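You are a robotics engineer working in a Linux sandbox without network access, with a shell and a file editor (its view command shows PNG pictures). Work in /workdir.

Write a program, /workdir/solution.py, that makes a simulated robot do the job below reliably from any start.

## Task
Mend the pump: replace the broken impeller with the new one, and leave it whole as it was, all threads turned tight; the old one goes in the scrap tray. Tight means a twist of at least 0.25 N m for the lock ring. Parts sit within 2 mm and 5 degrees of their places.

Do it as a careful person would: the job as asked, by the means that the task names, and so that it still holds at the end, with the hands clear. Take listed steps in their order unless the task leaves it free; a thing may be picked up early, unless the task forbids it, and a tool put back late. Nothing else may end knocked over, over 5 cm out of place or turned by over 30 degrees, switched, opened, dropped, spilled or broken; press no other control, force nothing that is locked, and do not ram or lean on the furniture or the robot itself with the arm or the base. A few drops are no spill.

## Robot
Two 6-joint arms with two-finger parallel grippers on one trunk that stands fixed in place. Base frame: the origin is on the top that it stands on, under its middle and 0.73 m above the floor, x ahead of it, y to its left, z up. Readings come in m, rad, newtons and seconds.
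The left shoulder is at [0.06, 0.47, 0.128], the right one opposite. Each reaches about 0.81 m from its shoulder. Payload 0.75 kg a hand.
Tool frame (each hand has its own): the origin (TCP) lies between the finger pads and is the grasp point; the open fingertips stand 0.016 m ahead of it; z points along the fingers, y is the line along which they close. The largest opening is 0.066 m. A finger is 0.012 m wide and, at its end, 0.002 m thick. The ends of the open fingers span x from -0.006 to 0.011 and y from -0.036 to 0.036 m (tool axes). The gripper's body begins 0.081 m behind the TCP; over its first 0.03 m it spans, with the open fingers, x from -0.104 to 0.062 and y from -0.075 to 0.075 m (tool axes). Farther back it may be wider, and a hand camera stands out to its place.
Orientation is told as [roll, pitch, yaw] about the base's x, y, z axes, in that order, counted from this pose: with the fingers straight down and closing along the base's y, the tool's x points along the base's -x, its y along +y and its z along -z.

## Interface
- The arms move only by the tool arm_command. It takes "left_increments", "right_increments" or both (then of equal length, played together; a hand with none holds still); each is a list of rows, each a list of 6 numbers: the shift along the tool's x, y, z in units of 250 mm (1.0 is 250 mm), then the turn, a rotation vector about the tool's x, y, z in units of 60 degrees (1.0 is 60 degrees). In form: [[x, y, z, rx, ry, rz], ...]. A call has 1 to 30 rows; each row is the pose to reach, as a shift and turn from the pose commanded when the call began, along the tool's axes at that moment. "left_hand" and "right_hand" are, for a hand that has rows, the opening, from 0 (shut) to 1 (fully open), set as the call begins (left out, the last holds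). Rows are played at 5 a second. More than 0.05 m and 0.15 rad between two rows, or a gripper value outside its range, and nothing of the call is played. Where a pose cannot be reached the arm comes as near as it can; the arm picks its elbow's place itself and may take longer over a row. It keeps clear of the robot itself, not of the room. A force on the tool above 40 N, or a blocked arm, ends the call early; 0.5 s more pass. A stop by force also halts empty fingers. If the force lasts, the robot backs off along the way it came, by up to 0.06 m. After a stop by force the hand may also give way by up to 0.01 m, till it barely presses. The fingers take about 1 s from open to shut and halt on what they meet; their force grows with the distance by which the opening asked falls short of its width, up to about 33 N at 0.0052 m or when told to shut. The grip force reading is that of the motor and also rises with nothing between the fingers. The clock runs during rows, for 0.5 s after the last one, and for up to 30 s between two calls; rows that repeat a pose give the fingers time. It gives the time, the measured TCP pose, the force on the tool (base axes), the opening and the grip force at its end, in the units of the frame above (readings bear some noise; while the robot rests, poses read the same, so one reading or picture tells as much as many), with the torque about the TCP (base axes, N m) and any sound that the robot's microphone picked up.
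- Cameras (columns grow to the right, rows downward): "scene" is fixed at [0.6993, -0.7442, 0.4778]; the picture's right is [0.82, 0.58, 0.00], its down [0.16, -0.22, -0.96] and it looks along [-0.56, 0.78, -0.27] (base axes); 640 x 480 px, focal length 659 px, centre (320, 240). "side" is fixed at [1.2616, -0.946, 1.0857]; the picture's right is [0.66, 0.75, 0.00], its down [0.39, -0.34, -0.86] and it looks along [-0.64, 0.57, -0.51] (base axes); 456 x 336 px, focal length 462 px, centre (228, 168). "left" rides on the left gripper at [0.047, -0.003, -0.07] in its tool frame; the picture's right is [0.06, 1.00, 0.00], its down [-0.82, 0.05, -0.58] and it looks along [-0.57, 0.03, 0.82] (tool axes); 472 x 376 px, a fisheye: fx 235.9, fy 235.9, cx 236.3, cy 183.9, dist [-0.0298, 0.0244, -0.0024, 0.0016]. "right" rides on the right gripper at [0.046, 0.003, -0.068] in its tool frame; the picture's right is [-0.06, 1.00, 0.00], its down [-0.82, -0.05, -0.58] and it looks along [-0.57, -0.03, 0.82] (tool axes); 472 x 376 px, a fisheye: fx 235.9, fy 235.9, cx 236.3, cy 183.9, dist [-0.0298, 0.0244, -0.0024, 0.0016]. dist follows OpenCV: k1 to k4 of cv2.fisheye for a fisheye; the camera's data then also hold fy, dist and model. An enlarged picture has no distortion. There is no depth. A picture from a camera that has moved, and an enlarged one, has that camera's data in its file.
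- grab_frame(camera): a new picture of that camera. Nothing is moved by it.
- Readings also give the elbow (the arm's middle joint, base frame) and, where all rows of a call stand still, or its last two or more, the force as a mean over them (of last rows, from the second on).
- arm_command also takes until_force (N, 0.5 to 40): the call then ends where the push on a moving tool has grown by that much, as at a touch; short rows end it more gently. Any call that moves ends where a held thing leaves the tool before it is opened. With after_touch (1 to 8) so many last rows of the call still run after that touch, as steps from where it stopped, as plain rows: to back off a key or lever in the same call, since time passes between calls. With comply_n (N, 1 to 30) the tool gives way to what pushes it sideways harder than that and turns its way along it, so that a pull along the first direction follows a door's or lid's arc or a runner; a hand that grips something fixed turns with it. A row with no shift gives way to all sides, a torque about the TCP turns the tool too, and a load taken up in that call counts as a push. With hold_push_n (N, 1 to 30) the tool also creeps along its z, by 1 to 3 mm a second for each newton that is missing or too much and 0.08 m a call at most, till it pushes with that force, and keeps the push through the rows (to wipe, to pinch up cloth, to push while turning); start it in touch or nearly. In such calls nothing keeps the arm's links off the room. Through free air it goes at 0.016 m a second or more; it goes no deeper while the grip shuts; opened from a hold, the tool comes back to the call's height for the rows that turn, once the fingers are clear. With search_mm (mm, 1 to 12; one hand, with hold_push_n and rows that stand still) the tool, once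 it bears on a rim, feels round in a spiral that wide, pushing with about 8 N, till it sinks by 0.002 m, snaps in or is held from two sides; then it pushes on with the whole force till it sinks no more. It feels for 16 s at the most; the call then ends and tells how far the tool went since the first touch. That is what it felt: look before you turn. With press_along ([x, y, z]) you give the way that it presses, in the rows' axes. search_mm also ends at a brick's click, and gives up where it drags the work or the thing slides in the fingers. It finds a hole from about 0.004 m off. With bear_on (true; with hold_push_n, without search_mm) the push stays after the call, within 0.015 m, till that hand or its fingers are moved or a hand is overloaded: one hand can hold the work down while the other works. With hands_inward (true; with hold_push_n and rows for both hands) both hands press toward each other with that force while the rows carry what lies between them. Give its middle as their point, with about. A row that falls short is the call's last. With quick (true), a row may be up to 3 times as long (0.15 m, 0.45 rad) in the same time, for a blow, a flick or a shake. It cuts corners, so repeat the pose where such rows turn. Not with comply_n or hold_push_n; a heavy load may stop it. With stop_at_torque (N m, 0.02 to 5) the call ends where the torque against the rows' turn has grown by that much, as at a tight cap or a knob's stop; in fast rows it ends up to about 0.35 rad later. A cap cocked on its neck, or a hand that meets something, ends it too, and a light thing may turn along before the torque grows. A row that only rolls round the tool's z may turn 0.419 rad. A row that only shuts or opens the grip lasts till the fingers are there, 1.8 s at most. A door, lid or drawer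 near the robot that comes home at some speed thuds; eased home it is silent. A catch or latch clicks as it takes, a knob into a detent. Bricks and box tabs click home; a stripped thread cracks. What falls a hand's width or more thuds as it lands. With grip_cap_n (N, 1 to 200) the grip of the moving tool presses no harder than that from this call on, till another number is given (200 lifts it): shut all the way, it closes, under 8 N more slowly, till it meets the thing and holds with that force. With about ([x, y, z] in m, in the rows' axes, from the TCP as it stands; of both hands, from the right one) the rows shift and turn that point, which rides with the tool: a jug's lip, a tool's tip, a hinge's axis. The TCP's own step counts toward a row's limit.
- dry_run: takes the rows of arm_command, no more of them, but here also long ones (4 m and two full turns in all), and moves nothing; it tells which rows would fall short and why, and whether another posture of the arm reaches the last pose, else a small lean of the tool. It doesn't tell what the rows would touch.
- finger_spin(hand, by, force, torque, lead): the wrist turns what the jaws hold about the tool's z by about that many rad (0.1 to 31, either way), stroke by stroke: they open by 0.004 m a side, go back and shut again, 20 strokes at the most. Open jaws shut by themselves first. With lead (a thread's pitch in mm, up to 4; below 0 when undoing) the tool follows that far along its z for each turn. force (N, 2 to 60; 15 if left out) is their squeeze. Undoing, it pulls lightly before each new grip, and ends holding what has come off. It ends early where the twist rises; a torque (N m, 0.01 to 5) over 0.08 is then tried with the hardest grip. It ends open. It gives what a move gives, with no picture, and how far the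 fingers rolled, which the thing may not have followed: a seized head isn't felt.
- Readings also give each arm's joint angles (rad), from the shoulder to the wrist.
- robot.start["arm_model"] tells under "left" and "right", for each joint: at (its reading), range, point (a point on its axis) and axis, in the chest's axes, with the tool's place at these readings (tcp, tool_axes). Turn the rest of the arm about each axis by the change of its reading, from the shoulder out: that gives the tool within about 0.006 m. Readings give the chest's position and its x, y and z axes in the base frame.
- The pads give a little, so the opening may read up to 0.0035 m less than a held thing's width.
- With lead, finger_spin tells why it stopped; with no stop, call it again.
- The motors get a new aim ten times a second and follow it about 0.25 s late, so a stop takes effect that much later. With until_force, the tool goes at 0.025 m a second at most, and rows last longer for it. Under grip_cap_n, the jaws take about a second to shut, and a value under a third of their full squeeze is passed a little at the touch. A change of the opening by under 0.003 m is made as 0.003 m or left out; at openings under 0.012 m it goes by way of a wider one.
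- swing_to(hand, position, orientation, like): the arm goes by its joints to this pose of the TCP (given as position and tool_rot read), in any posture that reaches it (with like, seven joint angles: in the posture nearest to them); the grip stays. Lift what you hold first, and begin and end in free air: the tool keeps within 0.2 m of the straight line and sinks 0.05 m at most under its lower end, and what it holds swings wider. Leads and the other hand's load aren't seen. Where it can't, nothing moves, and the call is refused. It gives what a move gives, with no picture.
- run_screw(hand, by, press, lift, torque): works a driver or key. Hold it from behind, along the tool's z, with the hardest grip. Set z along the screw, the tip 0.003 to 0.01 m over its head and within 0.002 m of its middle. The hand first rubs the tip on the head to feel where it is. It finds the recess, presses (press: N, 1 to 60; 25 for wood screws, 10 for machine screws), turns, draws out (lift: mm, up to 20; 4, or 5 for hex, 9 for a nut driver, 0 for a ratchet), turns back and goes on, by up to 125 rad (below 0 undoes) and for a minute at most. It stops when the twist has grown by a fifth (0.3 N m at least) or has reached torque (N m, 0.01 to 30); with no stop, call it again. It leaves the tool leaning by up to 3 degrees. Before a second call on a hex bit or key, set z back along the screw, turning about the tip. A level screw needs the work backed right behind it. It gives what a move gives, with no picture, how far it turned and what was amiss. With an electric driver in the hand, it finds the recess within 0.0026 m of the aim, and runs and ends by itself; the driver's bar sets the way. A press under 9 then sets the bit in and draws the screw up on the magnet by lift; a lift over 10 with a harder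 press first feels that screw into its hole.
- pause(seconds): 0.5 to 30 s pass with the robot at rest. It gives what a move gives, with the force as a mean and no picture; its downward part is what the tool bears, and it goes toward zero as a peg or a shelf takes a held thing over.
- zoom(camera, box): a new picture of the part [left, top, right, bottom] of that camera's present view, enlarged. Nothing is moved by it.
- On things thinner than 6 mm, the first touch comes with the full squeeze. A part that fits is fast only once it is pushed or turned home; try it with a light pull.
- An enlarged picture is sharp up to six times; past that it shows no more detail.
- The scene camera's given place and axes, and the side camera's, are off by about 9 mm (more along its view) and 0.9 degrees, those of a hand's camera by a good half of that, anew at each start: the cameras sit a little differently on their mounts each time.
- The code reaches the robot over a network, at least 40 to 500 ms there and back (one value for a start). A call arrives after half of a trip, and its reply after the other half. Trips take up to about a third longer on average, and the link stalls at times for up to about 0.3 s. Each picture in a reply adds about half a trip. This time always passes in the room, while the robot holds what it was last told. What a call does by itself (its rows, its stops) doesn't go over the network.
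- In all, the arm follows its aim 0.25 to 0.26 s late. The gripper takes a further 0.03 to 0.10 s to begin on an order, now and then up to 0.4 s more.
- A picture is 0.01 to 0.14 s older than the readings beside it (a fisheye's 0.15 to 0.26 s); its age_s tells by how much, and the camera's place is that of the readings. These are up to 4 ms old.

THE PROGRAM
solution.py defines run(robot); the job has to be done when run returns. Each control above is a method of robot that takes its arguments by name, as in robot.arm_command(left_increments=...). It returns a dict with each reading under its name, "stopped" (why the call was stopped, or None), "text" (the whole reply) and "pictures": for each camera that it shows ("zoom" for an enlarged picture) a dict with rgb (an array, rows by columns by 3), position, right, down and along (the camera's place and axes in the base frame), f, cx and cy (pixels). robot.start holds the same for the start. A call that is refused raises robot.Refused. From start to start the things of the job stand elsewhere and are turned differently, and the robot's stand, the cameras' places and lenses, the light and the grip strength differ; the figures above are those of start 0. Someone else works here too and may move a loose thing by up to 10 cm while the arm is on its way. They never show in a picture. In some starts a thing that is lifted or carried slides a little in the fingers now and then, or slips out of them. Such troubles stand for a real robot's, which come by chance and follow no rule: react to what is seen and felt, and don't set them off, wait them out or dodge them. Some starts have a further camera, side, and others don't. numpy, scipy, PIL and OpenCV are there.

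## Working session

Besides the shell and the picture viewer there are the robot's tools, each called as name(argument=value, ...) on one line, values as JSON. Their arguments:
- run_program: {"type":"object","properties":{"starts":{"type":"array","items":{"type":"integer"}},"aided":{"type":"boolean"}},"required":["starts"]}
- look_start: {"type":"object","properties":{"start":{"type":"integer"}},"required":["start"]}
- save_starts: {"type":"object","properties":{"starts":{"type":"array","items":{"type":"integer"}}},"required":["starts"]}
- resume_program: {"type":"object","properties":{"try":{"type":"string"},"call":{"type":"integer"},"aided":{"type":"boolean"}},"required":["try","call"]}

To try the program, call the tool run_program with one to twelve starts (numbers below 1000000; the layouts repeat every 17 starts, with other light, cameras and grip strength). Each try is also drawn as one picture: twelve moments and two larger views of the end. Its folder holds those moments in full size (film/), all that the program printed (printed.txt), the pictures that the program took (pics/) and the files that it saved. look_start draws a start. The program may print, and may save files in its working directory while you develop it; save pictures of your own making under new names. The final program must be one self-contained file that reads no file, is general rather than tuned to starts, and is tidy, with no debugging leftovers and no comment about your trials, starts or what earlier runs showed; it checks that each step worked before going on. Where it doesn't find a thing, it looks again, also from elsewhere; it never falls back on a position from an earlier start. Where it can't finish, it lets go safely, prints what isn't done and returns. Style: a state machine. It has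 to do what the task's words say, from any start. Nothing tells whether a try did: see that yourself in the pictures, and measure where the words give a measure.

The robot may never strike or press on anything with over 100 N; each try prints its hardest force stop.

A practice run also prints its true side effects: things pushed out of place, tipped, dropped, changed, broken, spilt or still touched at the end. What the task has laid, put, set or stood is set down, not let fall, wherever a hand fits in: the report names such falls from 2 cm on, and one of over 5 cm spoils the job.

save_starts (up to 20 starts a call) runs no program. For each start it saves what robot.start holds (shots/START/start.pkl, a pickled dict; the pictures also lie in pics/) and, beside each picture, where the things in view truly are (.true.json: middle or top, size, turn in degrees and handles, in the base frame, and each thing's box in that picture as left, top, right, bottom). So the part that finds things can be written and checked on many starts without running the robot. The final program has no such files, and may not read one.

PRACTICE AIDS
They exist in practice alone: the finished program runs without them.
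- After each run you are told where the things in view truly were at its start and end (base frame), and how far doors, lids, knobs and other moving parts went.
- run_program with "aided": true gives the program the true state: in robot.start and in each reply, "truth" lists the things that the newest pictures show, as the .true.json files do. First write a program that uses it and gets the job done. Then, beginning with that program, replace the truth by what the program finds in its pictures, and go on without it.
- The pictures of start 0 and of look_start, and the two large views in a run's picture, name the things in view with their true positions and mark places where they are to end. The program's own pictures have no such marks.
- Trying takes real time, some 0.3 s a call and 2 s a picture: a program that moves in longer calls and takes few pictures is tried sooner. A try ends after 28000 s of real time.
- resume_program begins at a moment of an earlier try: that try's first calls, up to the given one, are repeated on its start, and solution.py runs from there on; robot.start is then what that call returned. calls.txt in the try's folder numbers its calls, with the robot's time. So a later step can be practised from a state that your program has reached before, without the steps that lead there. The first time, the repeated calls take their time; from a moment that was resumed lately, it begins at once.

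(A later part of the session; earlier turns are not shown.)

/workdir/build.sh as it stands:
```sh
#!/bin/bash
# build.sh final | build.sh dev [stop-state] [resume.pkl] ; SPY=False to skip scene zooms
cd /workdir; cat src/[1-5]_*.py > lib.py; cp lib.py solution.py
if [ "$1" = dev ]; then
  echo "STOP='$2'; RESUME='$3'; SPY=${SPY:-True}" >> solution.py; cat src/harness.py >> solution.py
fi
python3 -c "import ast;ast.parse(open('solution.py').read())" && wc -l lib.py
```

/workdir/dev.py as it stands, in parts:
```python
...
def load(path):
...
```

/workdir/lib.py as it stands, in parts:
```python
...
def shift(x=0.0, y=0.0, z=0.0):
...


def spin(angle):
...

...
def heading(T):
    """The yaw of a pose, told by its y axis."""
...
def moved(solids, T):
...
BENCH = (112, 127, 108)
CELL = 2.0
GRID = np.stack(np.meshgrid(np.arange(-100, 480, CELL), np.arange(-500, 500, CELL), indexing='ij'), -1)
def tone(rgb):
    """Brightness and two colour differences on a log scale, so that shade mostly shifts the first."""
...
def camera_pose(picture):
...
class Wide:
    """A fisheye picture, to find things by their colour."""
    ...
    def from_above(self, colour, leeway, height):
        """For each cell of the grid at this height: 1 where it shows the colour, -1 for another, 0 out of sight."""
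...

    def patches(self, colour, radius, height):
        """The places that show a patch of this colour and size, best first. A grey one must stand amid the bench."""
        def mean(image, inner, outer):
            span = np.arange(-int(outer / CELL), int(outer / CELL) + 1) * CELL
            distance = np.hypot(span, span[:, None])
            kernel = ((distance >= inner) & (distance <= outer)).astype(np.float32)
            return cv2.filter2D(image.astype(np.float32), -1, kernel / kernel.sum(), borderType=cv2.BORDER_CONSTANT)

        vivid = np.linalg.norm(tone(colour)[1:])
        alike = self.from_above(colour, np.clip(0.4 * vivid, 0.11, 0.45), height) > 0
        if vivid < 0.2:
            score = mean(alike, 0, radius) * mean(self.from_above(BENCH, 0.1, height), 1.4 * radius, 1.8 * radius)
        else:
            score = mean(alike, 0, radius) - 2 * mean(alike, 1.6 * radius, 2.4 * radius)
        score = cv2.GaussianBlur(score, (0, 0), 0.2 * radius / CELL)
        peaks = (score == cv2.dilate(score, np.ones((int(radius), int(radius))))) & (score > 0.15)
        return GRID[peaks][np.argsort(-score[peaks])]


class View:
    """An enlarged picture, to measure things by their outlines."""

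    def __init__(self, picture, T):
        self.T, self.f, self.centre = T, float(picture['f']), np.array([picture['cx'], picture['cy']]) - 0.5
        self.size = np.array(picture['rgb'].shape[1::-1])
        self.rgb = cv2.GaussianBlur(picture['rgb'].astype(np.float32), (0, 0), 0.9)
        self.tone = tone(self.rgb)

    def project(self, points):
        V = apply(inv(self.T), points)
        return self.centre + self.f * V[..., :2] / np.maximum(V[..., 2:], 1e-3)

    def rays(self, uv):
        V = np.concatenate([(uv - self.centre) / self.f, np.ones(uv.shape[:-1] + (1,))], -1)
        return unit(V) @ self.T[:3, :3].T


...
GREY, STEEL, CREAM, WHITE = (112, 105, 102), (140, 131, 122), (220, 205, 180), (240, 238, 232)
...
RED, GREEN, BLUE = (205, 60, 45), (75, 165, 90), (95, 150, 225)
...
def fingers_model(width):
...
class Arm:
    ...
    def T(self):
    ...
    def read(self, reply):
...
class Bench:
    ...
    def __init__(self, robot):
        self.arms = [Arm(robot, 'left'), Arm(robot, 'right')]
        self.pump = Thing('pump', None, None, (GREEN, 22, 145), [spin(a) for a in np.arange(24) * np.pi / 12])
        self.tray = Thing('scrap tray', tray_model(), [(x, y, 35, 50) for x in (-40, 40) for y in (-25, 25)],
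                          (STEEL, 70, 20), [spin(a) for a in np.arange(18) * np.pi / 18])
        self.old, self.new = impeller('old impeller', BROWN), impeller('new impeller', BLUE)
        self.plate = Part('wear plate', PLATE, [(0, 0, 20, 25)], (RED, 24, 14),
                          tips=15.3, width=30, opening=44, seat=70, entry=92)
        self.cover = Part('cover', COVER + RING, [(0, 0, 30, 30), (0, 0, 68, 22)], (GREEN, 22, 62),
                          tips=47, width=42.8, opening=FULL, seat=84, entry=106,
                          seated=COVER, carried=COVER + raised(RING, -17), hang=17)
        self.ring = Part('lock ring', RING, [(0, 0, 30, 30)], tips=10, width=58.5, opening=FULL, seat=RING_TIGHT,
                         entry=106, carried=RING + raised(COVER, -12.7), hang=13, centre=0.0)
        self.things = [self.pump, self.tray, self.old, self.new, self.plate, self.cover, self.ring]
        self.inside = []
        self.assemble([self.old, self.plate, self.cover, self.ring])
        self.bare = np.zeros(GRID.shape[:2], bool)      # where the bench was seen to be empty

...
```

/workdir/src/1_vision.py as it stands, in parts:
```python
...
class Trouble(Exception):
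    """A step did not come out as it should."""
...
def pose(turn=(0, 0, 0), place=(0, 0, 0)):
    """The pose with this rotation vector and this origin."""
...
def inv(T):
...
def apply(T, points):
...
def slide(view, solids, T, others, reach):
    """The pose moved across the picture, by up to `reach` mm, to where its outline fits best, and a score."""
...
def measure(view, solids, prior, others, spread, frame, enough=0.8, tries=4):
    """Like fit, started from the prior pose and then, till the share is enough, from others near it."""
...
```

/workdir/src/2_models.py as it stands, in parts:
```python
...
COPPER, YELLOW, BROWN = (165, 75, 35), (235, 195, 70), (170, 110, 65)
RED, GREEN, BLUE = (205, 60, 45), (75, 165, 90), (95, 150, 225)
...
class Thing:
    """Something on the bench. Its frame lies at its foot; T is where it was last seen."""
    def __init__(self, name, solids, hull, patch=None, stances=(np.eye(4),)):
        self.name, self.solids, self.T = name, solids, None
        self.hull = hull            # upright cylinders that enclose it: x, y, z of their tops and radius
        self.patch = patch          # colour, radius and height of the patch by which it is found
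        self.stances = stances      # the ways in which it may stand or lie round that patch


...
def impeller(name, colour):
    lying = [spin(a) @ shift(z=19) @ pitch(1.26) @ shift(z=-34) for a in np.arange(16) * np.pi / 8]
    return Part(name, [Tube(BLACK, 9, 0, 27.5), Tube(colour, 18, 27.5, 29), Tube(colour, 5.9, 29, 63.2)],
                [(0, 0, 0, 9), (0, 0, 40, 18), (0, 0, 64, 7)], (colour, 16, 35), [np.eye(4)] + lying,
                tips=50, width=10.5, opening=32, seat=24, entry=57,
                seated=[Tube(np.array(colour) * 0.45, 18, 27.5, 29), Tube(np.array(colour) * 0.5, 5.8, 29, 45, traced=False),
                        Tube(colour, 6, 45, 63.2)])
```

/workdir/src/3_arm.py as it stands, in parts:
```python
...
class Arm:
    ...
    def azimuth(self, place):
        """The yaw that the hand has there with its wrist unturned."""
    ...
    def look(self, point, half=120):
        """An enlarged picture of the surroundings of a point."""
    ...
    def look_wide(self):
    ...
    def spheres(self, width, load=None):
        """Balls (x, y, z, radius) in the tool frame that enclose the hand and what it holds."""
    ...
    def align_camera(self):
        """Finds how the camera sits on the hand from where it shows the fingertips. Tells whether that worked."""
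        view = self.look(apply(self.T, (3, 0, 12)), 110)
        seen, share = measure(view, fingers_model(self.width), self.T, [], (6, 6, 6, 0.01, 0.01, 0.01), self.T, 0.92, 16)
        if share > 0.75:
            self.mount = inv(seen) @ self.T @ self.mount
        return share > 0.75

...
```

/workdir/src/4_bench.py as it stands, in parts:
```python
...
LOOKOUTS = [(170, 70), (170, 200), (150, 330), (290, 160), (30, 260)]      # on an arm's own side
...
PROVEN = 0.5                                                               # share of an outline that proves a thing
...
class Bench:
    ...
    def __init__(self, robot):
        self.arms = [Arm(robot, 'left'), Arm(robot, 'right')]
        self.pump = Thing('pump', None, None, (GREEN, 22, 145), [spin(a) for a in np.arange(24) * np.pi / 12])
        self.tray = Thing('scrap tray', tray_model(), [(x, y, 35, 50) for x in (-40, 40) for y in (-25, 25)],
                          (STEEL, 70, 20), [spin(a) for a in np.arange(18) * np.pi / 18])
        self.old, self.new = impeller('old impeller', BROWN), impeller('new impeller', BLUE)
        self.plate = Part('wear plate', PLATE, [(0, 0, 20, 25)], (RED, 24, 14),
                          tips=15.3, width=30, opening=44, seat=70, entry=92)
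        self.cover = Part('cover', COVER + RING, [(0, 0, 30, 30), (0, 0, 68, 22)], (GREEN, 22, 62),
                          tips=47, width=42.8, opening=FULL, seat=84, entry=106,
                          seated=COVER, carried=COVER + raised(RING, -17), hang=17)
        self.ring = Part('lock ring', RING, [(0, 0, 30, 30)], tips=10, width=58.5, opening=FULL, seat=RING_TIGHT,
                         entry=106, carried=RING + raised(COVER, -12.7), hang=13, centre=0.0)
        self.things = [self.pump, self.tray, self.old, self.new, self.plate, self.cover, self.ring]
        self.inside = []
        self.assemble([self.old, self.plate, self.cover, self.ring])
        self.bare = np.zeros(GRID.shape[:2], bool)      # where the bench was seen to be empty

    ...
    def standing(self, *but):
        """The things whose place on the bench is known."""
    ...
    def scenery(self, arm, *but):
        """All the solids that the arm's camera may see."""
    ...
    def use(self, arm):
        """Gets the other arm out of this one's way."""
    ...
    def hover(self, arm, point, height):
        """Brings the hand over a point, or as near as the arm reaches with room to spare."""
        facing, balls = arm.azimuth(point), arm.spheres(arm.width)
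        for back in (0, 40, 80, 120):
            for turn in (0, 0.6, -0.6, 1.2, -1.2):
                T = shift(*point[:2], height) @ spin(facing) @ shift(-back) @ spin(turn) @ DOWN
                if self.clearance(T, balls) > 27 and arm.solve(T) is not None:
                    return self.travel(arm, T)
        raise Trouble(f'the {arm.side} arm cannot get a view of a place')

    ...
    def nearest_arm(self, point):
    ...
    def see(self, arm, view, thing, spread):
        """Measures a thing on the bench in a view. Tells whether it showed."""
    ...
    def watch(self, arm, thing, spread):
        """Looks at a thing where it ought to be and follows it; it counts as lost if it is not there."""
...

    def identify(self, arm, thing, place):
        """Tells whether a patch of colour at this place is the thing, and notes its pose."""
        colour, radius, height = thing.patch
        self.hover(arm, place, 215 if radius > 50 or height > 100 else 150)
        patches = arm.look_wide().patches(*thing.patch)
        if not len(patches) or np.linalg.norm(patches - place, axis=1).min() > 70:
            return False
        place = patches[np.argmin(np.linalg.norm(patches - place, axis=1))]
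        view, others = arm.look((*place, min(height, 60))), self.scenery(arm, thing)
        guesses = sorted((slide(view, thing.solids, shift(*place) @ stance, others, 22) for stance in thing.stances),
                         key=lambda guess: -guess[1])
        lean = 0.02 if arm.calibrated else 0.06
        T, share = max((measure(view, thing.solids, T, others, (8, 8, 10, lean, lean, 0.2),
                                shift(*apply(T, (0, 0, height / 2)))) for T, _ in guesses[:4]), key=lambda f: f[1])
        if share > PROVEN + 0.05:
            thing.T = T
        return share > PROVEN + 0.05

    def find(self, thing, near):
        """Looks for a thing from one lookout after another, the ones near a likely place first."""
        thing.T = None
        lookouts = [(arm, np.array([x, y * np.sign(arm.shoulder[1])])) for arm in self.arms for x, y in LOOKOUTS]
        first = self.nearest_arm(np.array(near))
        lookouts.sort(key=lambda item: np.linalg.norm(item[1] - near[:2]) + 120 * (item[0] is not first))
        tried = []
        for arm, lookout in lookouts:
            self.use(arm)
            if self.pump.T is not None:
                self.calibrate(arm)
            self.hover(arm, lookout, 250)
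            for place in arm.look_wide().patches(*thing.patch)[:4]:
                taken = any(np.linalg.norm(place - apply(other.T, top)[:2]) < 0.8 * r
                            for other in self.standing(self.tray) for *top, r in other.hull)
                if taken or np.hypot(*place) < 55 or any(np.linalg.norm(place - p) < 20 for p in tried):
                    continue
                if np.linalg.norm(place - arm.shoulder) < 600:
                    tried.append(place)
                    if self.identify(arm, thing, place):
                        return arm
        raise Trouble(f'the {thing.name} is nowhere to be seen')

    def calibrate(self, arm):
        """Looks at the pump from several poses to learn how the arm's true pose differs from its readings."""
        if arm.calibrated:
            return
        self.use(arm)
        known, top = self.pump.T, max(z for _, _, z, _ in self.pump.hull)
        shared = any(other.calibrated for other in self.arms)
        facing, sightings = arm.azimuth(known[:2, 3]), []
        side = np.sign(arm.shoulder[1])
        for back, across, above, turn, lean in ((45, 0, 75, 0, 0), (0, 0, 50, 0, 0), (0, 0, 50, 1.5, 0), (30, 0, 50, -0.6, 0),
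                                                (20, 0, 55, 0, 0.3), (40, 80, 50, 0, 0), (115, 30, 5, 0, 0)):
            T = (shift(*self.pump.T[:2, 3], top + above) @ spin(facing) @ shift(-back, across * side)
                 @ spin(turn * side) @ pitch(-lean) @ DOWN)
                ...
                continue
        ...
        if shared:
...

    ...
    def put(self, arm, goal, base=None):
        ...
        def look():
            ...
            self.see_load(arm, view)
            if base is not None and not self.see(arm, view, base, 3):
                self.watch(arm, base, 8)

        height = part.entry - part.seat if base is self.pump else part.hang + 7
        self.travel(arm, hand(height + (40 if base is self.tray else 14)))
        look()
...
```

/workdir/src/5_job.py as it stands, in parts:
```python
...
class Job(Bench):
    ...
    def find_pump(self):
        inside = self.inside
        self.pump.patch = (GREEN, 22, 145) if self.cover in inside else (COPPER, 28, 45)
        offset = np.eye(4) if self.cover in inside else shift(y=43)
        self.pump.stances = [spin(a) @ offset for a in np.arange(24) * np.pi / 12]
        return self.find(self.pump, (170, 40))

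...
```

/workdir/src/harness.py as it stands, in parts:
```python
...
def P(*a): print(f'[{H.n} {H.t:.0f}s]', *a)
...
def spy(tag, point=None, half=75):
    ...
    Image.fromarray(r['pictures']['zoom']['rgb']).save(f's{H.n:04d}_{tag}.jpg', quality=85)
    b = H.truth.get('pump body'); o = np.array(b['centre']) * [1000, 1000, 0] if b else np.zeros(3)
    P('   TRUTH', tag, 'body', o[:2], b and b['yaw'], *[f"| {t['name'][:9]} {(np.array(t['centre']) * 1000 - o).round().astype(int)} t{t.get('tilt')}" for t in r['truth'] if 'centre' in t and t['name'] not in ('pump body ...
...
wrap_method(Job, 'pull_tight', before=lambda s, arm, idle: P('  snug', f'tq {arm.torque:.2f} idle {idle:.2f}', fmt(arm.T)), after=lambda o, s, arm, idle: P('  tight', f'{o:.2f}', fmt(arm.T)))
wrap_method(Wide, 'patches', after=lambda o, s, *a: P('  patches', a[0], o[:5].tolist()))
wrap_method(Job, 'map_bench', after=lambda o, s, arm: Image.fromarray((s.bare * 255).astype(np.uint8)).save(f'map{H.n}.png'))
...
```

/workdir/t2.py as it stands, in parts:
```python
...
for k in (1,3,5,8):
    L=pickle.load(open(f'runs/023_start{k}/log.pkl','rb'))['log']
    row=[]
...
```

```bash
cd /workdir && head -70 runs/025_start0/printed.txt | cut -c1-170; ls runs/025_start0 | head -80 | tr '\n' ' '
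```

```text
[0 0s] ===== prepare cpu 0
[4 6s]   align_camera fingers 0.98 d [-3.4  0.5 10.   0.2  0.3  0.3] 
[6 8s]   align_camera fingers 0.76 d [-3.2  7.8 -9.4 -0.1 -0.1 -0.2] 
[6 8s] ===== survey cpu 2
[8 13s]   patches (75, 165, 90) [[180.0, 56.0]]
[10 15s]   patches (75, 165, 90) [[186.0, 48.0]]
[11 15s]   identify pump 0.76 d [ 0.6 -0.7 -2.9  0.2 -2.  -0.5] [192.5  46.1  -2.2] t2.0 y-1
[11 15s]   identify pump 0.76 d [ 3.2  0.2 -2.9 -0.1 -2.  14.3] [192.5  46.1  -2.3] t2.0 y-1
[11 15s]   identify pump 0.76 d [  1.9  -0.3  -2.9   0.4  -2.  -15.5] [192.5  46.1  -2.2] t2.0 y-1
[11 15s]   identify pump 0.40 d [ 1.6 -0.9 -3.1 -0.2 -1.8 -3.9] [191.9  45.   -2.5] t1.8 y41
[13 22s]   see_pump pump 0.69 d [ 0.2 -0.5 -0.6  0.  -0.  -0.1] [192.8  45.6  -2.8] t2.0 y-1
[15 24s]   see_pump pump 0.78 d [-0.6  0.7 -0.   0.1 -0.   0.1] [192.1  46.4  -2.9] t2.0 y-1
[17 29s]   see_pump pump 0.76 d [ 0.3  0.9 -0.2 -0.2  0.1  0.1] [192.3  47.1  -3. ] t1.9 y-0
[19 36s]   see_pump pump 0.81 d [-0.9 -1.5  0.3  0.1 -0.2 -0.2] [191.7  45.7  -2.7] t2.1 y-1
[21 39s]   see_pump pump 0.68 d [ 0.1  0.3  1.   0.   0.  -0.1] [191.8  46.   -1.8] t2.1 y-1
[23 42s]   see_pump pump 0.71 d [ 0.1  2.1 -4.  -0.2  0.3  0.1] [191.5  47.8  -5.7] t1.7 y-1
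[25 45s]   see_pump pump 0.71 d [-2.4 -2.   2.4  0.2 -0.3 -0.6] [189.4  45.9  -3.3] t2.0 y-1
[25 45s]   calibrated left [ 0.  -0.3 -0.1  1.8  0.8  0. ] err 0.56 [177.9  46.5   0. ] t0.0 y-1 mount [  4.   -0.6 -10.1]
[27 48s]   patches (140, 131, 122) [[146.0, 252.0]]
[29 50s]   patches (140, 131, 122) [[144.0, 258.0]]
[30 50s]   identify scrap tray 0.36 d [ 1.2 -0.1  1.2 -0.  -0.  -4.7] [144.1 260.3   0.7] t0.1 y65
[30 50s]   identify scrap tray 0.22 d [-1.8  0.6 -5.1  0.   0.  -4.5] [126.7 252.8  -5.1] t0.0 y156
[30 50s]   identify scrap tray 0.42 d [-6.6 -0.8  0.5 -0.1  0.   5.3] [144.2 260.4   0.7] t0.1 y65
[30 50s]   identify scrap tray 0.23 d [ 4.7 24.  -2.4 -0.1  0.1  5.3] [138.  279.9  -2.7] t0.1 y155
[32 56s]   patches (140, 131, 122) [[142.0, 258.0], [-26.0, 10.0], [102.0, 450.0]]
survey: the left arm cannot get a view of a place
Traceback (most recent call last):
  File "solution.py", line 909, in find
    if self.identify(arm, thing, place):
       ~~~~~~~~~~~~~^^^^^^^^^^^^^^^^^^^
  File "solution.py", line 875, in identify
    self.hover(arm, place, 215 if radius > 50 or height > 100 else 150)
    ~~~~~~~~~~^^^^^^^^^^^^^^^^^^^^^^^^^^^^^^^^^^^^^^^^^^^^^^^^^^^^^^^^^
  File "solution.py", line 827, in hover
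    raise Trouble(f'the {arm.side} arm cannot get a view of a place')
<run_path>.Trouble: the left arm cannot get a view of a place
[33 56s]    TRUTH trouble body [185.  50.] 90.0 | new impel [ -18 -145   41] t0 | pump cove [  0   0 105] t0 | lock ring [ 0  0 82] t0 | inlet str [  0   0 133] t0
[33 56s] ===== survey cpu 11
[35 60s]   patches (75, 165, 90) [[170.0, 52.0]]
[37 63s]   patches (75, 165, 90) [[174.0, 48.0]]
[38 63s]   identify pump 0.75 d [ 0.6  0.3 -0.1  0.  -0.  -0.6] [177.9  46.9   0.5] t0.0 y-1
[38 63s]   identify pump 0.74 d [-0.6 -0.2 -0.2  0.  -0.  14.5] [178.   46.9   0.5] t0.0 y-1
[38 63s]   identify pump 0.74 d [ -1.1   1.   -0.4   0.   -0.  -15.5] [177.9  46.9   0.5] t0.0 y-1
[38 63s]   identify pump 0.43 d [-0.6 -0.7 -0.6 -0.2 -0.  -9.5] [178.   46.1   0.1] t0.2 y20
[40 70s]   patches (140, 131, 122) [[146.0, 252.0]]
[42 73s]   patches (140, 131, 122) [[144.0, 258.0]]
[43 73s]   identify scrap tray 0.41 d [ 2.7  1.   1.1 -0.1 -0.  -4.7] [144.2 260.8   0.6] t0.1 y65
[43 73s]   identify scrap tray 0.47 d [-0.6  1.   0.8 -0.2  0.   5.2] [144.2 260.8   0.5] t0.2 y65
[43 73s]   identify scrap tray 0.21 d [-1.9 -0.7 -4.3  0.  -0.  -4.7] [125.2 250.9  -4. ] t0.0 y155
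[43 73s]   identify scrap tray 0.23 d [-4.8 -2.9 -3.5 -0.   0.   3.6] [127.2 252.4  -3.8] t0.0 y154
[45 79s]   patches (140, 131, 122) [[142.0, 258.0], [-26.0, 10.0], [100.0, 448.0]]
survey: the left arm cannot get a view of a place
Traceback (most recent call last):
  File "solution.py", line 909, in find
    if self.identify(arm, thing, place):
       ~~~~~~~~~~~~~^^^^^^^^^^^^^^^^^^^
  File "solution.py", line 875, in identify
    self.hover(arm, place, 215 if radius > 50 or height > 100 else 150)
    ~~~~~~~~~~^^^^^^^^^^^^^^^^^^^^^^^^^^^^^^^^^^^^^^^^^^^^^^^^^^^^^^^^^
  File "solution.py", line 827, in hover
    raise Trouble(f'the {arm.side} arm cannot get a view of a place')
<run_path>.Trouble: the left arm cannot get a view of a place
[46 79s]    TRUTH trouble body [185.  50.] 90.0 | new impel [ -18 -145   41] t0 | pump cove [  0   0 105] t0 | lock ring [ 0  0 82] t0 | inlet str [  0   0 133] t0
[46 79s] ===== survey cpu 18
[48 83s]   patches (75, 165, 90) [[172.0, 52.0]]
[50 85s]   patches (75, 165, 90) [[174.0, 48.0]]
[51 85s]   identify pump 0.79 d [-0.6 -0.1 -0.5  0.1 -0.  -0.6] [178.   47.1   0.2] t0.1 y-1
[51 85s]   identify pump 0.78 d [ -0.6  -0.   -0.4   0.1  -0.  -15.6] [178.   47.1   0.3] t0.1 y-1
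[51 85s]   identify pump 0.42 d [-0.7 -0.4 -0.4 -0.3  0.   5.9] [177.9  46.3   0.2] t0.3 y-24
[51 85s]   identify pump 0.79 d [-0.6 -0.  -0.5  0.1 -0.  14.4] [178.   47.1   0.2] t0.1 y-1
calls.txt film film.png m0004_1_align_camera.jpg m0006_2_align_camera.jpg m0011_3_identify.jpg m0011_4_identify.jpg m0011_5_identify.jpg m0011_6_identify.jpg m0013_7_see_pump.jpg m0015_8_see_pump.jpg m0017_9_see_pump.jpg m0019_10_see_pump.jpg m0021_11_see_pump.jpg m0023_12_see_pump.jpg m0025_13_see_pump.jpg m0030_14_identify.jpg m0030_15_identify.jpg m0030_16_identify.jpg m0030_17_identify.jpg m0038_18_identify.jpg m0038_19_identify.jpg m0038_20_identify.jpg m0038_21_identify.jpg m0043_22_identify.jpg m0043_23_identify.jpg m0043_24_identify.jpg m0043_25_identify.jpg m0051_26_identify.jpg m0051_27_identify.jpg m0051_28_identify.jpg m0051_29_identify.jpg m0056_30_identify.jpg m0056_31_identify.jpg m0056_32_identify.jpg m0056_33_identify.jpg m0067_34_see_pump.jpg m0069_35_see_pump.jpg m0071_36_see_pump.jpg m0073_37_see_pump.jpg m0075_38_see_pump.jpg m0077_39_see_pump.jpg m0079_40_see_pump.jpg m0096_41_identify.jpg m0096_42_identify.jpg m0096_43_identify.jpg m0096_44_identify.jpg m0101_45_identify.jpg m0101_46_identify.jpg m0101_47_identify.jpg m0101_48_identify.jpg pics printed.txt s0033_trouble.jpg s0046_trouble.jpg s0090_trouble.jpg s0121_trouble.jpg solution.py state_prepare_0.pkl state_survey_33.pkl state_survey_46.pkl state_survey_6.pkl state_survey_90.pkl 
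```

```bash
cd /workdir && python3 mont.py /tmp/m.png 3 1 runs/025_start0/m0004_1* runs/025_start0/m0006_2* runs/025_start0/m0011_3* runs/025_start0/m0030_14* runs/025_start0/m0043_23* runs/025_start15/m0095*_identify.jpg 2>&1 | tail -1; head -4 runs/025_start15/printed.txt
```

```text
[0 0s] ===== prepare cpu 1
[4 6s]   align_camera fingers 0.99 d [  6.8  -4.7 -10.7  -0.1  -0.1   0.5] 
[6 8s]   align_camera fingers 0.99 d [-0.  -1.5  2.1 -0.1  0.1 -0.5] 
[6 8s] ===== survey cpu 1
```

View /tmp/m.png

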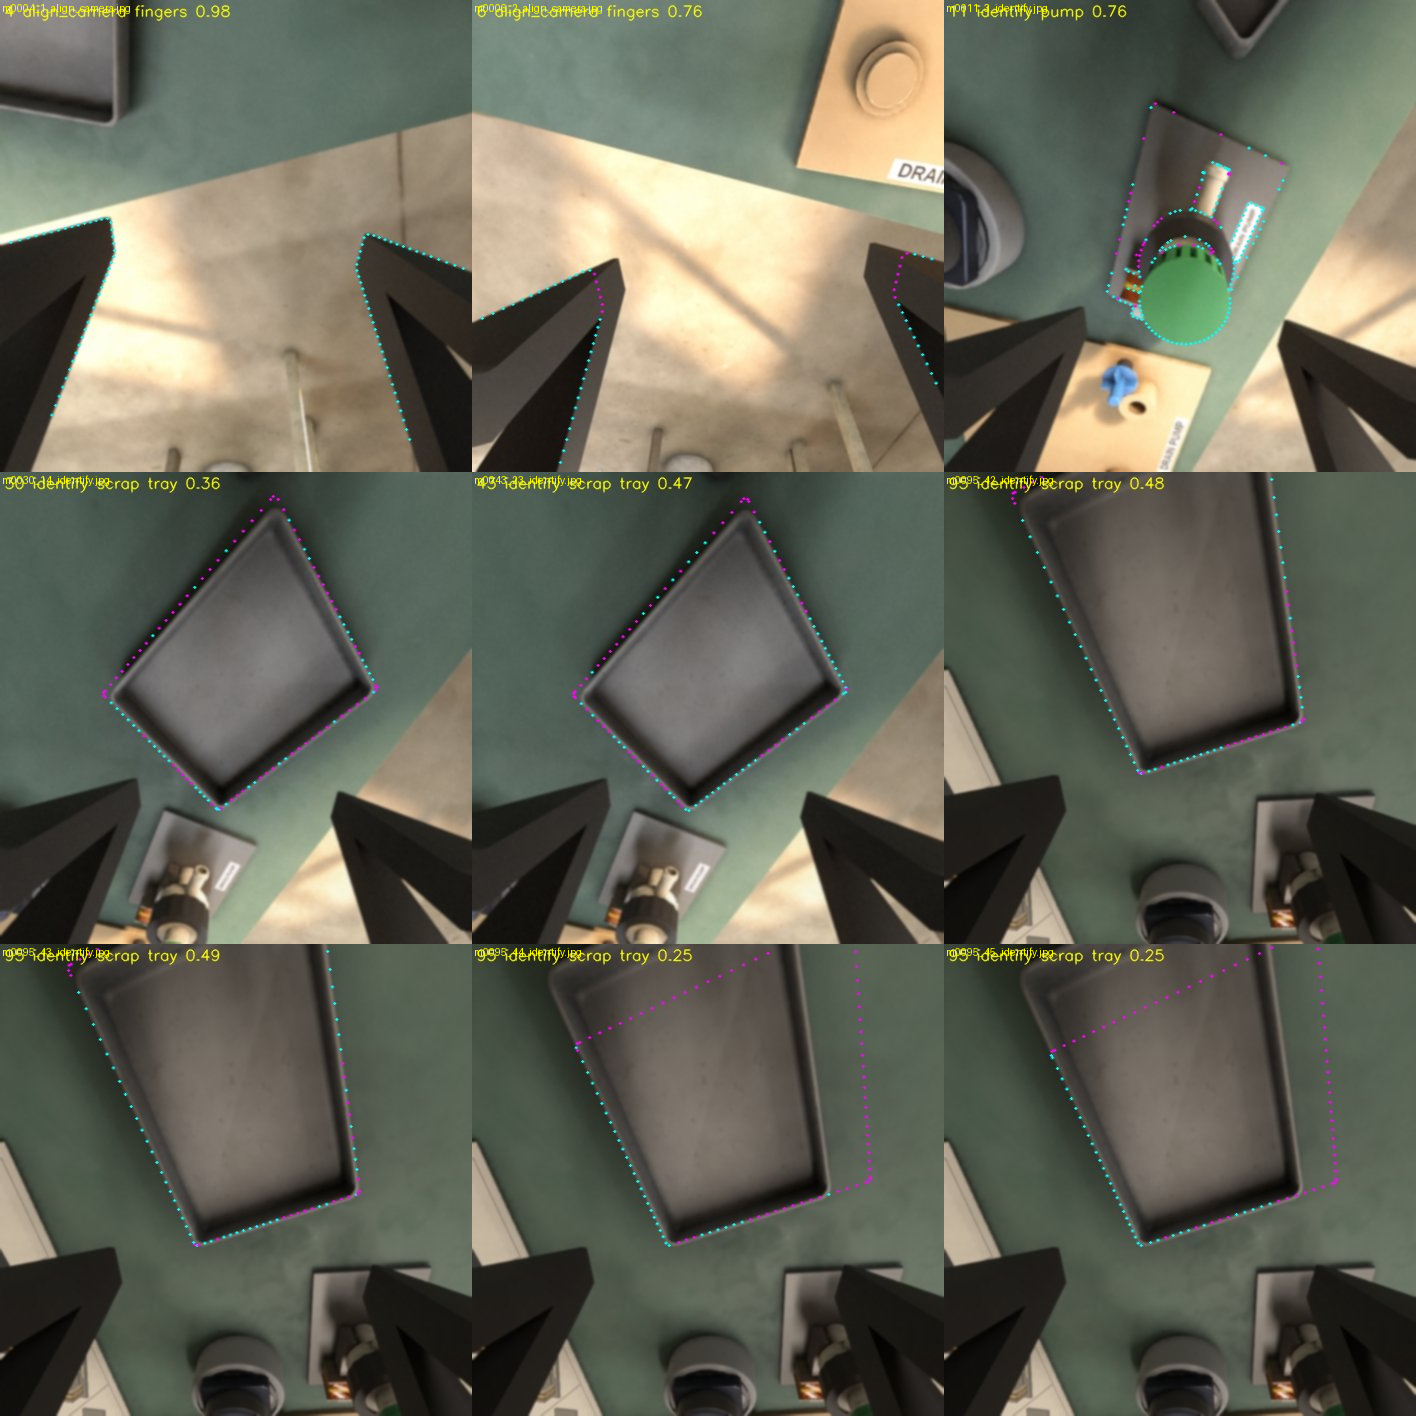

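```bash
cd /workdir && python3 - <<'EOF'
s=open('src/1_vision.py').read()
a=s.index("    def patches(self, colour, radius, height):"); b=s.index("class View:")
s=s[:a]+'''    def patches(self, colour, size, height):
        """The poses of the patches of this colour, best first. With one size they are round spots of that radius;
        with two, oblongs of that half length and half width that stand amid the bench."""
        def mean(image, mask):
            return cv2.filter2D(image.astype(np.float32), -1, mask / mask.sum(), borderType=cv2.BORDER_CONSTANT)

        alike = self.from_above(colour, np.clip(0.4 * np.linalg.norm(tone(colour)[1:]), 0.11, 0.45), height) > 0
        span = np.arange(-60, 61) * CELL
        around = np.stack(np.meshgrid(span, span, indexing='ij'), -1)
        if len(size) == 1:
            yaws, reach = [0.0], np.linalg.norm(around, axis=-1) / size[0]
            scores = [mean(alike, reach < 1) - 2 * mean(alike, np.abs(reach - 2) < 0.4)]
        else:
            yaws, bench = np.arange(24) * np.pi / 24, self.from_above(BENCH, 0.1, height) > 0
            outside = [(np.abs(around @ spin(yaw)[:2, :2]) - size).max(-1) for yaw in yaws]
            scores = [mean(alike, out < 0) * mean(bench, np.abs(out - 9) < 6) - 0.1 for out in outside]
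        score = cv2.GaussianBlur(np.max(scores, 0), (0, 0), 1.5)
        peaks = np.argwhere((score == cv2.dilate(score, np.ones((size[0], size[0])))) & (score > 0.15))
        return [shift(*GRID[i, j]) @ spin(yaws[np.argmax([s[i, j] for s in scores])])
                for i, j in sorted(peaks, key=lambda peak: -score[tuple(peak)])]


'''+s[b:]
open('src/1_vision.py','w').write(s)
EOF
cat src/[1-5]_*.py > lib.py
cat > t1.py <<'EOF'
from lib import *
import pickle,time
np.set_printoptions(suppress=True,precision=2,linewidth=200)
f=lambda Ts:[(*T[:2,3].astype(int).tolist(),int(np.degrees(heading(T)))) for T in Ts[:3]]
for k in (1,3,5,8,12,15):
    L=pickle.load(open(f'runs/023_start{k}/log.pkl','rb'))['log']
    for l in L:
        if l['tag'] in('survey','wide'):
            t=time.time()
            w=Wide(l['pic'],camera_pose(l['pic']),moved(fingers_model(66),l['tool']))
            print(k,l['arm'],l['tag'],*[f"| {n} {f(w.patches(*p))}" for n,p in (('G',(GREEN,(22,),145)),('T',(STEEL,(80,65),30)),('B',(BLUE,(16,),35)),('P',(STEEL,(55,75),6)))],round(time.time()-t,1))
    print('   ',{n:((np.array(t['centre'][:2])*1000).round().tolist(),t['yaw']) for n,t in l['truth'].items() if n in('pump body','scrap tray','new impeller')})
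EOF
python3 t1.py
```

```text
1 left survey | G [] | T [(162, 280, 82), (-20, -12, 90), (140, 36, 172)] | B [] | P [(160, 254, 90), (148, 30, 82), (-32, -24, 0)] 1.5
1 left wide | G [] | T [(160, 286, 90)] | B [] | P [(162, 246, 90), (164, 316, 90)] 1.3
1 left wide | G [] | T [(166, 282, 90), (146, 26, 75)] | B [] | P [(160, 242, 90), (152, -14, 165)] 1.3
1 right survey | G [] | T [(-8, -14, 90)] | B [(212, -198, 0)] | P [(-20, 0, 14)] 1.4
    {'new impeller': ([213.0, -203.0], -171.0), 'scrap tray': ([175.0, 294.0], 90.0), 'pump body': ([185.0, 0.0], 90.0)}
3 left survey | G [] | T [(60, 208, 75), (296, 126, 67)] | B [] | P [(48, 178, 90), (146, 50, 90), (306, 134, 172)] 1.4
3 left wide | G [] | T [(48, 166, 75), (278, 156, 135)] | B [] | P [(58, 194, 82), (44, 126, 75), (-12, -18, 165)] 1.5
3 left wide | G [(142, 110, 0)] | T [(134, 112, 82), (314, 244, 0)] | B [] | P [(132, 70, 0), (84, 204, 127), (310, 230, 172)] 1.6
3 right survey | G [] | T [(298, -290, 82)] | B [(108, -178, 0)] | P [(-14, 12, 7), (292, -276, 0)] 1.5
    {'new impeller': ([111.0, -175.0], -3.0), 'pump body': ([135.0, 0.0], 90.0), 'scrap tray': ([32.0, 176.0], 86.0)}
5 left survey | G [(186, 56, 0)] | T [(150, 244, 22), (180, 82, 75)] | B [(276, -12, 0)] | P [(136, 252, 105), (182, 60, 0), (-16, -10, 165)] 1.4
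5 left wide | G [] | T [(132, 282, 105), (174, 78, 82)] | B [(264, 16, 0)] | P [(142, 246, 105), (182, 62, 0)] 1.4
5 left wide | G [] | T [(142, 258, 29)] | B [] | P [(130, 240, 105), (154, 70, 157)] 1.4
5 right survey | G [] | T [] | B [(298, -46, 0)] | P [(4, 16, 14)] 1.5
    {'new impeller': ([288.0, -37.0], -45.0), 'pump body': ([185.0, 50.0], 90.0), 'scrap tray': ([131.0, 282.0], 102.0)}
8 left survey | G [(196, 32, 0)] | T [(172, 250, 37), (186, 64, 157), (332, 214, 75)] | B [(284, -208, 0)] | P [(174, 244, 112), (196, 42, 7), (-8, -14, 157)] 1.5
8 left wide | G [] | T [(162, 274, 112), (188, 62, 75)] | B [] | P [(180, 234, 112), (148, 306, 119), (200, 56, 90)] 1.5
8 left wide | G [] | T [(170, 276, 112), (354, 294, 0)] | B [] | P [(176, 240, 112), (356, 284, 0), (156, 52, 165)] 1.5
8 right survey | G [] | T [(-2, 40, 90)] | B [(274, -190, 0)] | P [(-10, 54, 14)] 1.3
    {'new impeller': ([274.0, -194.0], 88.0), 'pump body': ([185.0, 50.0], 90.0), 'scrap tray': ([158.0, 288.0], 112.0)}
12 left survey | G [] | T [(120, 230, 67), (126, 58, 0), (22, 34, 90)] | B [] | P [(108, 200, 67), (14, 26, 165), (166, 54, 82)] 1.3
12 left wide | G [] | T [(114, 210, 67), (146, 22, 90)] | B [] | P [(104, 176, 67), (144, 12, 0)] 1.4
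12 left wide | G [(150, 112, 0)] | T [(112, 252, 75), (112, 88, 172)] | B [] | P [(114, 232, 165), (140, 58, 0)] 1.5
12 right survey | G [] | T [(4, -30, 97)] | B [(124, -210, 0)] | P [(-10, -8, 22)] 1.4
    {'new impeller': ([106.0, -208.0], -41.0), 'pump body': ([135.0, 0.0], 90.0), 'scrap tray': ([90.0, 206.0], 72.0)}
15 left survey | G [] | T [(46, 198, 29), (142, 80, 82), (-6, 10, 90)] | B [] | P [(30, 204, 105), (146, 74, 75), (-16, -18, 165)] 1.5
15 left wide | G [] | T [(34, 238, 14), (-8, 28, 97)] | B [] | P [(34, 212, 105), (12, 290, 105), (-4, -20, 0)] 1.5
15 left wide | G [] | T [(140, 72, 97)] | B [] | P [(134, 54, 0)] 1.4
15 right survey | G [] | T [] | B [(18, -64, 0)] | P [] 1.3
    {'new impeller': ([42.0, -93.0], 92.0), 'scrap tray': ([24.0, 259.0], 105.0), 'pump body': ([135.0, 50.0], 90.0)}
```

```bash
cd /workdir && python3 - <<'EOF'
s=open('src/1_vision.py').read()
s=s.replace("def patches(self, colour, size, height):","def patches(self, colour, size, height, least=0.15):").replace("& (score > 0.15))","& (score > least))")
open('src/1_vision.py','w').write(s)

s=open('src/2_models.py').read()
s=s.replace("(colour, 16, 35)","(colour, (16,), 35)").replace("# colour, radius and height of the patch","# colour, size and height of the patch")
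open('src/2_models.py','w').write(s)

s=open('src/3_arm.py').read()
s=s.replace("""self.T, 0.92, 16)
        if share > 0.75:
            self.mount = inv(seen) @ self.T @ self.mount
        return share > 0.75""","""self.T, 0.93, 40)
        if share > 0.88:
            self.mount = inv(seen) @ self.T @ self.mount
        return share > 0.88""")
open('src/3_arm.py','w').write(s)

s=open('src/4_bench.py').read()
s=s.replace("""Thing('pump', None, None, (GREEN, 22, 145), [spin(a) for a in np.arange(24) * np.pi / 12])""","""Thing('pump', None, None)""")
s=s.replace("""                          (STEEL, 70, 20), [spin(a) for a in np.arange(18) * np.pi / 18])""","""                          (STEEL, (80, 65), 30))""")
s=s.replace("(RED, 24, 14)","(RED, (24,), 14)").replace("(GREEN, 22, 62)","(GREEN, (22,), 62)")
s=s.replace("for back in (0, 40, 80, 120):","for back in (20, 55, 90, 125, -20):")
a=s.index("    def identify(self"); b=s.index("    def calibrate(self, arm):")
s=s[:a]+'''    def identify(self, arm, thing, place):
        """Tells whether a patch of colour at this place is the thing, and notes its pose."""
        big, height = thing in (self.pump, self.tray), thing.patch[2]
        self.hover(arm, place, 215 if big else 150)
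        patches = [T for T in arm.look_wide().patches(*thing.patch, least=0.4 if thing is self.tray else 0.15)
                   if np.linalg.norm(T[:2, 3] - place) < (120 if thing is self.tray else 70)]
        if not patches:
            return False
        patch = min(patches, key=lambda T: np.linalg.norm(T[:2, 3] - place))
        if thing is self.tray:
            thing.T = patch
            return True
        view, others = arm.look(apply(patch, (0, 0, min(height, 60)))), self.scenery(arm, thing)
        guesses = sorted((slide(view, thing.solids, shift(*patch[:2, 3]) @ stance, others, 35 if big else 22)
                          for stance in thing.stances), key=lambda guess: -guess[1])
        lean = 0.02 if arm.calibrated else 0.06
        T, share = max((measure(view, thing.solids, T, others, (8, 8, 10, lean, lean, 0.2),
                                shift(*apply(T, (0, 0, height / 2)))) for T, _ in guesses[:4]), key=lambda f: f[1])
        if share > PROVEN + 0.05:
            thing.T = T
        return share > PROVEN + 0.05

    def find(self, thing, near):
        """Looks for a thing from one lookout after another, the ones near a likely place first."""
        thing.T = None
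        lookouts = [(arm, np.array([x, y * np.sign(arm.shoulder[1])])) for arm in self.arms for x, y in LOOKOUTS]
        first = self.nearest_arm(np.array(near))
        lookouts.sort(key=lambda item: np.linalg.norm(item[1] - near[:2]) + 120 * (item[0] is not first))
        for arm, lookout in lookouts:
            self.use(arm)
            if self.pump.T is not None:
                self.calibrate(arm)
            self.hover(arm, lookout, 250)
            for place in [T[:2, 3] for T in arm.look_wide().patches(*thing.patch)[:3]]:
                taken = any(np.linalg.norm(place - apply(other.T, top)[:2]) < 0.8 * r
                            for other in self.standing(self.tray) for *top, r in other.hull)
                if not taken and np.hypot(*place) > 55 and 130 < np.linalg.norm(place - arm.shoulder) < 600:
                    if self.identify(arm, thing, place):
                        return arm
        raise Trouble(f'the {thing.name} is nowhere to be seen')

'''+s[b:]
s=s.replace("""            if base is not None and not self.see(arm, view, base, 3):
                self.watch(arm, base, 8)

        height = part.entry - part.seat if base is self.pump else part.hang + 7
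""","""            if base is self.pump and not self.see(arm, view, base, 3):
                self.watch(arm, base, 8)

        if base is self.tray:
            self.check_tray(arm)
        height = part.entry - part.seat if base is self.pump else part.hang + 7
""")
s=s.replace("""    def calibrate(self, arm):
""","""    def check_tray(self, arm):
        if not self.identify(arm, self.tray, self.tray.T[:2, 3]):
            self.tray.T = None
            raise Trouble('the scrap tray is not where it was')

    def calibrate(self, arm):
""")
s=s.replace("facing, balls = arm.azimuth(point), arm.spheres(arm.width)\n","facing, balls = arm.azimuth(point), arm.spheres(arm.width, arm.load)\n")
open('src/4_bench.py','w').write(s)

s=open('src/5_job.py').read()
s=s.replace("""        inside = self.inside
        self.pump.patch = (GREEN, 22, 145) if self.cover in inside else (COPPER, 28, 45)
        offset = np.eye(4) if self.cover in inside else shift(y=43)
        self.pump.stances = [spin(a) @ offset for a in np.arange(24) * np.pi / 12]
""","""        self.pump.patch = (GREEN, (22,), 145) if self.cover in self.inside else (STEEL, (55, 75), 6)
        self.pump.stances = [spin(a) for a in np.arange(24) * np.pi / 12]
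""")
open('src/5_job.py','w').write(s)
s=open('src/harness.py').read()
s=s.replace("after=lambda o, s, *a: P('  patches', a[0], o[:5].tolist()))","after=lambda o, s, *a, **k: P('  patches', a[0], [(*T[:2, 3].astype(int).tolist(), round(np.degrees(heading(T)))) for T in o[:4]]))")
open('src/harness.py','w').write(s)
EOF
./build.sh dev remove_plate
```

```text
1438 lib.py
```

run_program(starts=[0,15], aided=true)

```text
start 0: the program ran to its end; ended at 265 s after 154 calls; force stops 0; side effects: none; picture: runs/026_start0/film.png
truly, at the start (base frame, m): new impeller middle [0.167, -0.095, 0.041], turned 113.0 degrees; pump cover middle [0.185, 0.05, 0.105], turned 90.0 degrees; slip ring middle [0.185, 0.05, 0.09], turned 90.0 degrees; lock ring middle [0.185, 0.05, 0.082], turned 90.0 degrees; inlet strainer middle [0.185, 0.05, 0.133], turned 90.0 degrees; scrap tray top [0.151, 0.262, 0.004], turned 66.0 degrees; scrap tray middle [0.151, 0.262, 0.018], turned 66.0 degrees; pump body middle [0.185, 0.05, 0.038], turned 90.0 degrees; pump parts board middle [0.13, -0.212, 0.019], turned 95.0 degrees
truly, at the end (base frame, m): new impeller middle [0.167, -0.095, 0.041], turned 113.0 degrees; wear plate middle [0.185, 0.05, 0.08], turned 90.0 degrees; sealing ring middle [0.185, 0.05, 0.081], turned 90.0 degrees; pump cover middle [0.09, 0.134, 0.021], turned 90.0 degrees; lock ring middle [0.089, 0.133, 0.015], turned 39.0 degrees; inlet strainer middle [0.09, 0.134, 0.049], turned 90.0 degrees; broken impeller middle [0.185, 0.05, 0.056], turned 90.0 degrees; scrap tray top [0.151, 0.262, 0.004], turned 66.0 degrees; pump body middle [0.185, 0.05, 0.038], turned 90.0 degrees; scrap tray middle [0.151, 0.262, 0.018], turned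 66.0 degrees; pump parts board middle [0.13, -0.212, 0.019], turned 95.0 degrees; pump leaflet middle [-0.182, 0.064, 0.133], turned 97.0 degrees
t0.1 y-1
[112 182s]   settled [0.1 0.2 2. ]
[115 187s]   closed lock ring w 58.8 hold [-3.   0.   0.3]
[119 194s]   ring_comes_off pump 0.81 d [ 0.8 -0.3  0.9 -0.2 -0.3  0.2] [178.3  47.3   0.9] t0.4 y-0
[119 194s]   ring_comes_off pump 0.78 d [ 1.1 -0.7 -6.7  0.7  0.3  0.3] [177.8  48.    3.5] t0.8 y-0
[119 194s]   comes off True
[120 194s]    TRUTH off body [185.  50.] 90.0 | new impel [ -18 -145   41] t0 | wear plat [ 0  0 80] t0 | sealing r [ 0  0 81] t0 | pump cove [  0   0 105] t0 | lock ring [ -1  -1 101] t0 | inlet str [  0   0 133] t0 | pump leaf [-367   14  133] t0
[122 199s]   see_load lock ring 0.73 d [ 0.3 -0.6 -0.6 -1.5 -1.   0. ] [176.8  48.8 124.1] t1.7 y-155
[125 206s]   see_load lock ring 0.71 d [ 0.2 -0.2 -0.3 -0.1  0.   0. ] [77.1 93.2 33.6] t0.3 y-155
[132 222s]   lowered lock ring rest 1.9 xy [-0.9  1.6] f [1.0, -0.6, 11.1]
open_top: a pose is out of reach of the left arm
Traceback (most recent call last):
  File "solution.py", line 1073, in release
    arm.go(arm.T, touching=True)
    ~~~~~~^^^^^^^^^^^^^^^^^^^^^^
  File "solution.py", line 581, in go
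    a, b = self.line(start, goal, (0, 0.01))
           ~~~~~~~~~^^^^^^^^^^^^^^^^^^^^^^^^
  File "solution.py", line 549, in line
    raise Trouble(f'a pose is out of reach of the {self.side} arm')
<run_path>.Trouble: a pose is out of reach of the left arm
[133 222s]    TRUTH trouble body [185.  50.] 90.0 | new impel [ -18 -145   41] t0 | wear plat [ 0  0 80] t0 | sealing r [ 0  0 81] t0 | pump cove [-101   44   21] t0 | lock ring [-102   43   16] t2 | inlet str [-101   44   49] t0 | broken im [ 0  0 56] t0 | pump leaf [-367   14  133] t0
[136 226s]   see_load lock ring 0.75 d [-0.4 -0.  -0.   0.9  0.7  0. ] [ 84.2 131.6  34.6] t1.4 y-154
[144 244s]   lowered lock ring rest 0.8 xy [-0.2  1.5] f [2.1, 1.8, 15.3]
[148 251s]    TRUTH released body [185.  50.] 90.0 | new impel [ -18 -145   41] t0 | wear plat [ 0  0 80] t0 | sealing r [ 0  0 81] t0 | pump cove [-95  84  21] t0 | lock ring [-96  83  15] t0 | inlet str [-95  84  49] t0 | broken im [ 0  0 56] t0 | pump leaf [-367   14  133] t0
[149 251s]   see cover 0.66 d [-1.1  0.9  0.9 -0.2 -0.  -0. ] [ 83.7 131.5   0.9] t0.2 y-155
[151 257s] ===== open_top cpu 22
[154 265s]   see_pump pump 0.43 d [ 0.3 -1.  -0.2 -0.1 -0.1 -0.2] [178.2  46.4  -0.2] t0.2 y-1
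[154 265s]   inspect cover 0.17 d [ 0.4  1.6 -2.1  2.3 -0.9  0. ] [179.4  50.1  81.7] t2.4 y-1
[154 265s]   inspected cover None
[154 265s] ===== remove_plate cpu 24
[154 265s] end cpu 24

start 15: the program ran to its end; ended at 240 s after 120 calls; force stops 0; side effects: none; picture: runs/026_start15/film.png
truly, at the start (base frame, m): new impeller middle [0.042, -0.093, 0.041], turned 92.0 degrees; pump cover middle [0.135, 0.05, 0.105], turned 90.0 degrees; lock ring middle [0.135, 0.05, 0.082], turned 90.0 degrees; inlet strainer middle [0.135, 0.05, 0.133], turned 90.0 degrees; scrap tray top [0.024, 0.259, 0.004], turned 105.0 degrees
truly, at the end (base frame, m): new impeller middle [0.042, -0.093, 0.041], turned 92.0 degrees; pump cover middle [0.135, 0.05, 0.105], turned 90.0 degrees; lock ring middle [0.135, 0.05, 0.082], turned 90.0 degrees; inlet strainer middle [0.135, 0.05, 0.133], turned 90.0 degrees; scrap tray top [0.024, 0.259, 0.004], turned 105.0 degrees; scrap tray middle [0.024, 0.259, 0.018], turned 105.0 degrees; pump body middle [0.135, 0.05, 0.038], turned 90.0 degrees; pump parts board middle [0.014, -0.213, 0.019], turned 92.0 degrees
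8.1   0.3] t0.1 y-42
[85 168s]   patches (140, 131, 122) [(140, 58, 98), (32, 214, 0)]
[87 172s]   patches (140, 131, 122) [(20, 254, 105)]
survey: the left arm cannot get a view of a place
Traceback (most recent call last):
  File "solution.py", line 1494, in g
    out = f(self, *a, **k)
  File "solution.py", line 956, in map_bench
    self.hover(arm, np.array([x + ahead, y + aside * np.sign(arm.shoulder[1])]), 250)
    ~~~~~~~~~~^^^^^^^^^^^^^^^^^^^^^^^^^^^^^^^^^^^^^^^^^^^^^^^^^^^^^^^^^^^^^^^^^^^^^^^
  File "solution.py", line 830, in hover
    raise Trouble(f'the {arm.side} arm cannot get a view of a place')
<run_path>.Trouble: the left arm cannot get a view of a place
[92 179s]    TRUTH trouble body [135.  50.] 90.0 | new impel [ -93 -143   41] t0 | pump cove [  0   0 105] t0 | lock ring [ 0  0 82] t0 | inlet str [  0   0 133] t0
[92 179s] ===== survey cpu 28
[94 184s]   patches (75, 165, 90) [(124, 52, 0)]
[96 187s]   patches (75, 165, 90) []
[98 190s]   patches (75, 165, 90) [(128, 52, 0)]
[100 194s]   patches (75, 165, 90) []
[102 198s]   patches (75, 165, 90) [(130, 50, 0)]
[104 201s]   patches (75, 165, 90) []
[107 210s]   patches (75, 165, 90) [(126, 64, 0)]
[109 214s]   patches (75, 165, 90) [(128, 54, 0)]
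[110 214s]   identify pump 0.82 d [-2.5 -0.5  1.6  1.5  2.8  0.4] [119.5  55.9   1.6] t3.2 y0
[110 214s]   identify pump 0.47 d [-0.9  0.6  1.8  1.7  2.8  0.9] [119.5  56.2   1.7] t3.3 y166
[110 214s]   identify pump 0.44 d [-2.2  0.5  1.7  1.3  2.8  0.1] [119.5  55.4   1.6] t3.1 y-180
[110 214s]   identify pump 0.45 d [-2.1  0.5  1.7  1.6  2.6 12.2] [119.7  55.5   1.6] t3.1 y162
[113 228s]   patches (140, 131, 122) [(140, 58, 98), (32, 202, 23)]
[115 232s]   patches (140, 131, 122) [(20, 234, 0)]
survey: the left arm cannot get a view of a place
Traceback (most recent call last):
  File "solution.py", line 1494, in g
    out = f(self, *a, **k)
  File "solution.py", line 956, in map_bench
    self.hover(arm, np.array([x + ahead, y + aside * np.sign(arm.shoulder[1])]), 250)
    ~~~~~~~~~~^^^^^^^^^^^^^^^^^^^^^^^^^^^^^^^^^^^^^^^^^^^^^^^^^^^^^^^^^^^^^^^^^^^^^^^
  File "solution.py", line 830, in hover
    raise Trouble(f'the {arm.side} arm cannot get a view of a place')
<run_path>.Trouble: the left arm cannot get a view of a place
[120 239s]    TRUTH trouble body [135.  50.] 90.0 | new impel [ -93 -143   41] t0 | pump cove [  0   0 105] t0 | lock ring [ 0  0 82] t0 | inlet str [  0   0 133] t0
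Not done: the pump is untouched.
[120 239s] end cpu 37
```

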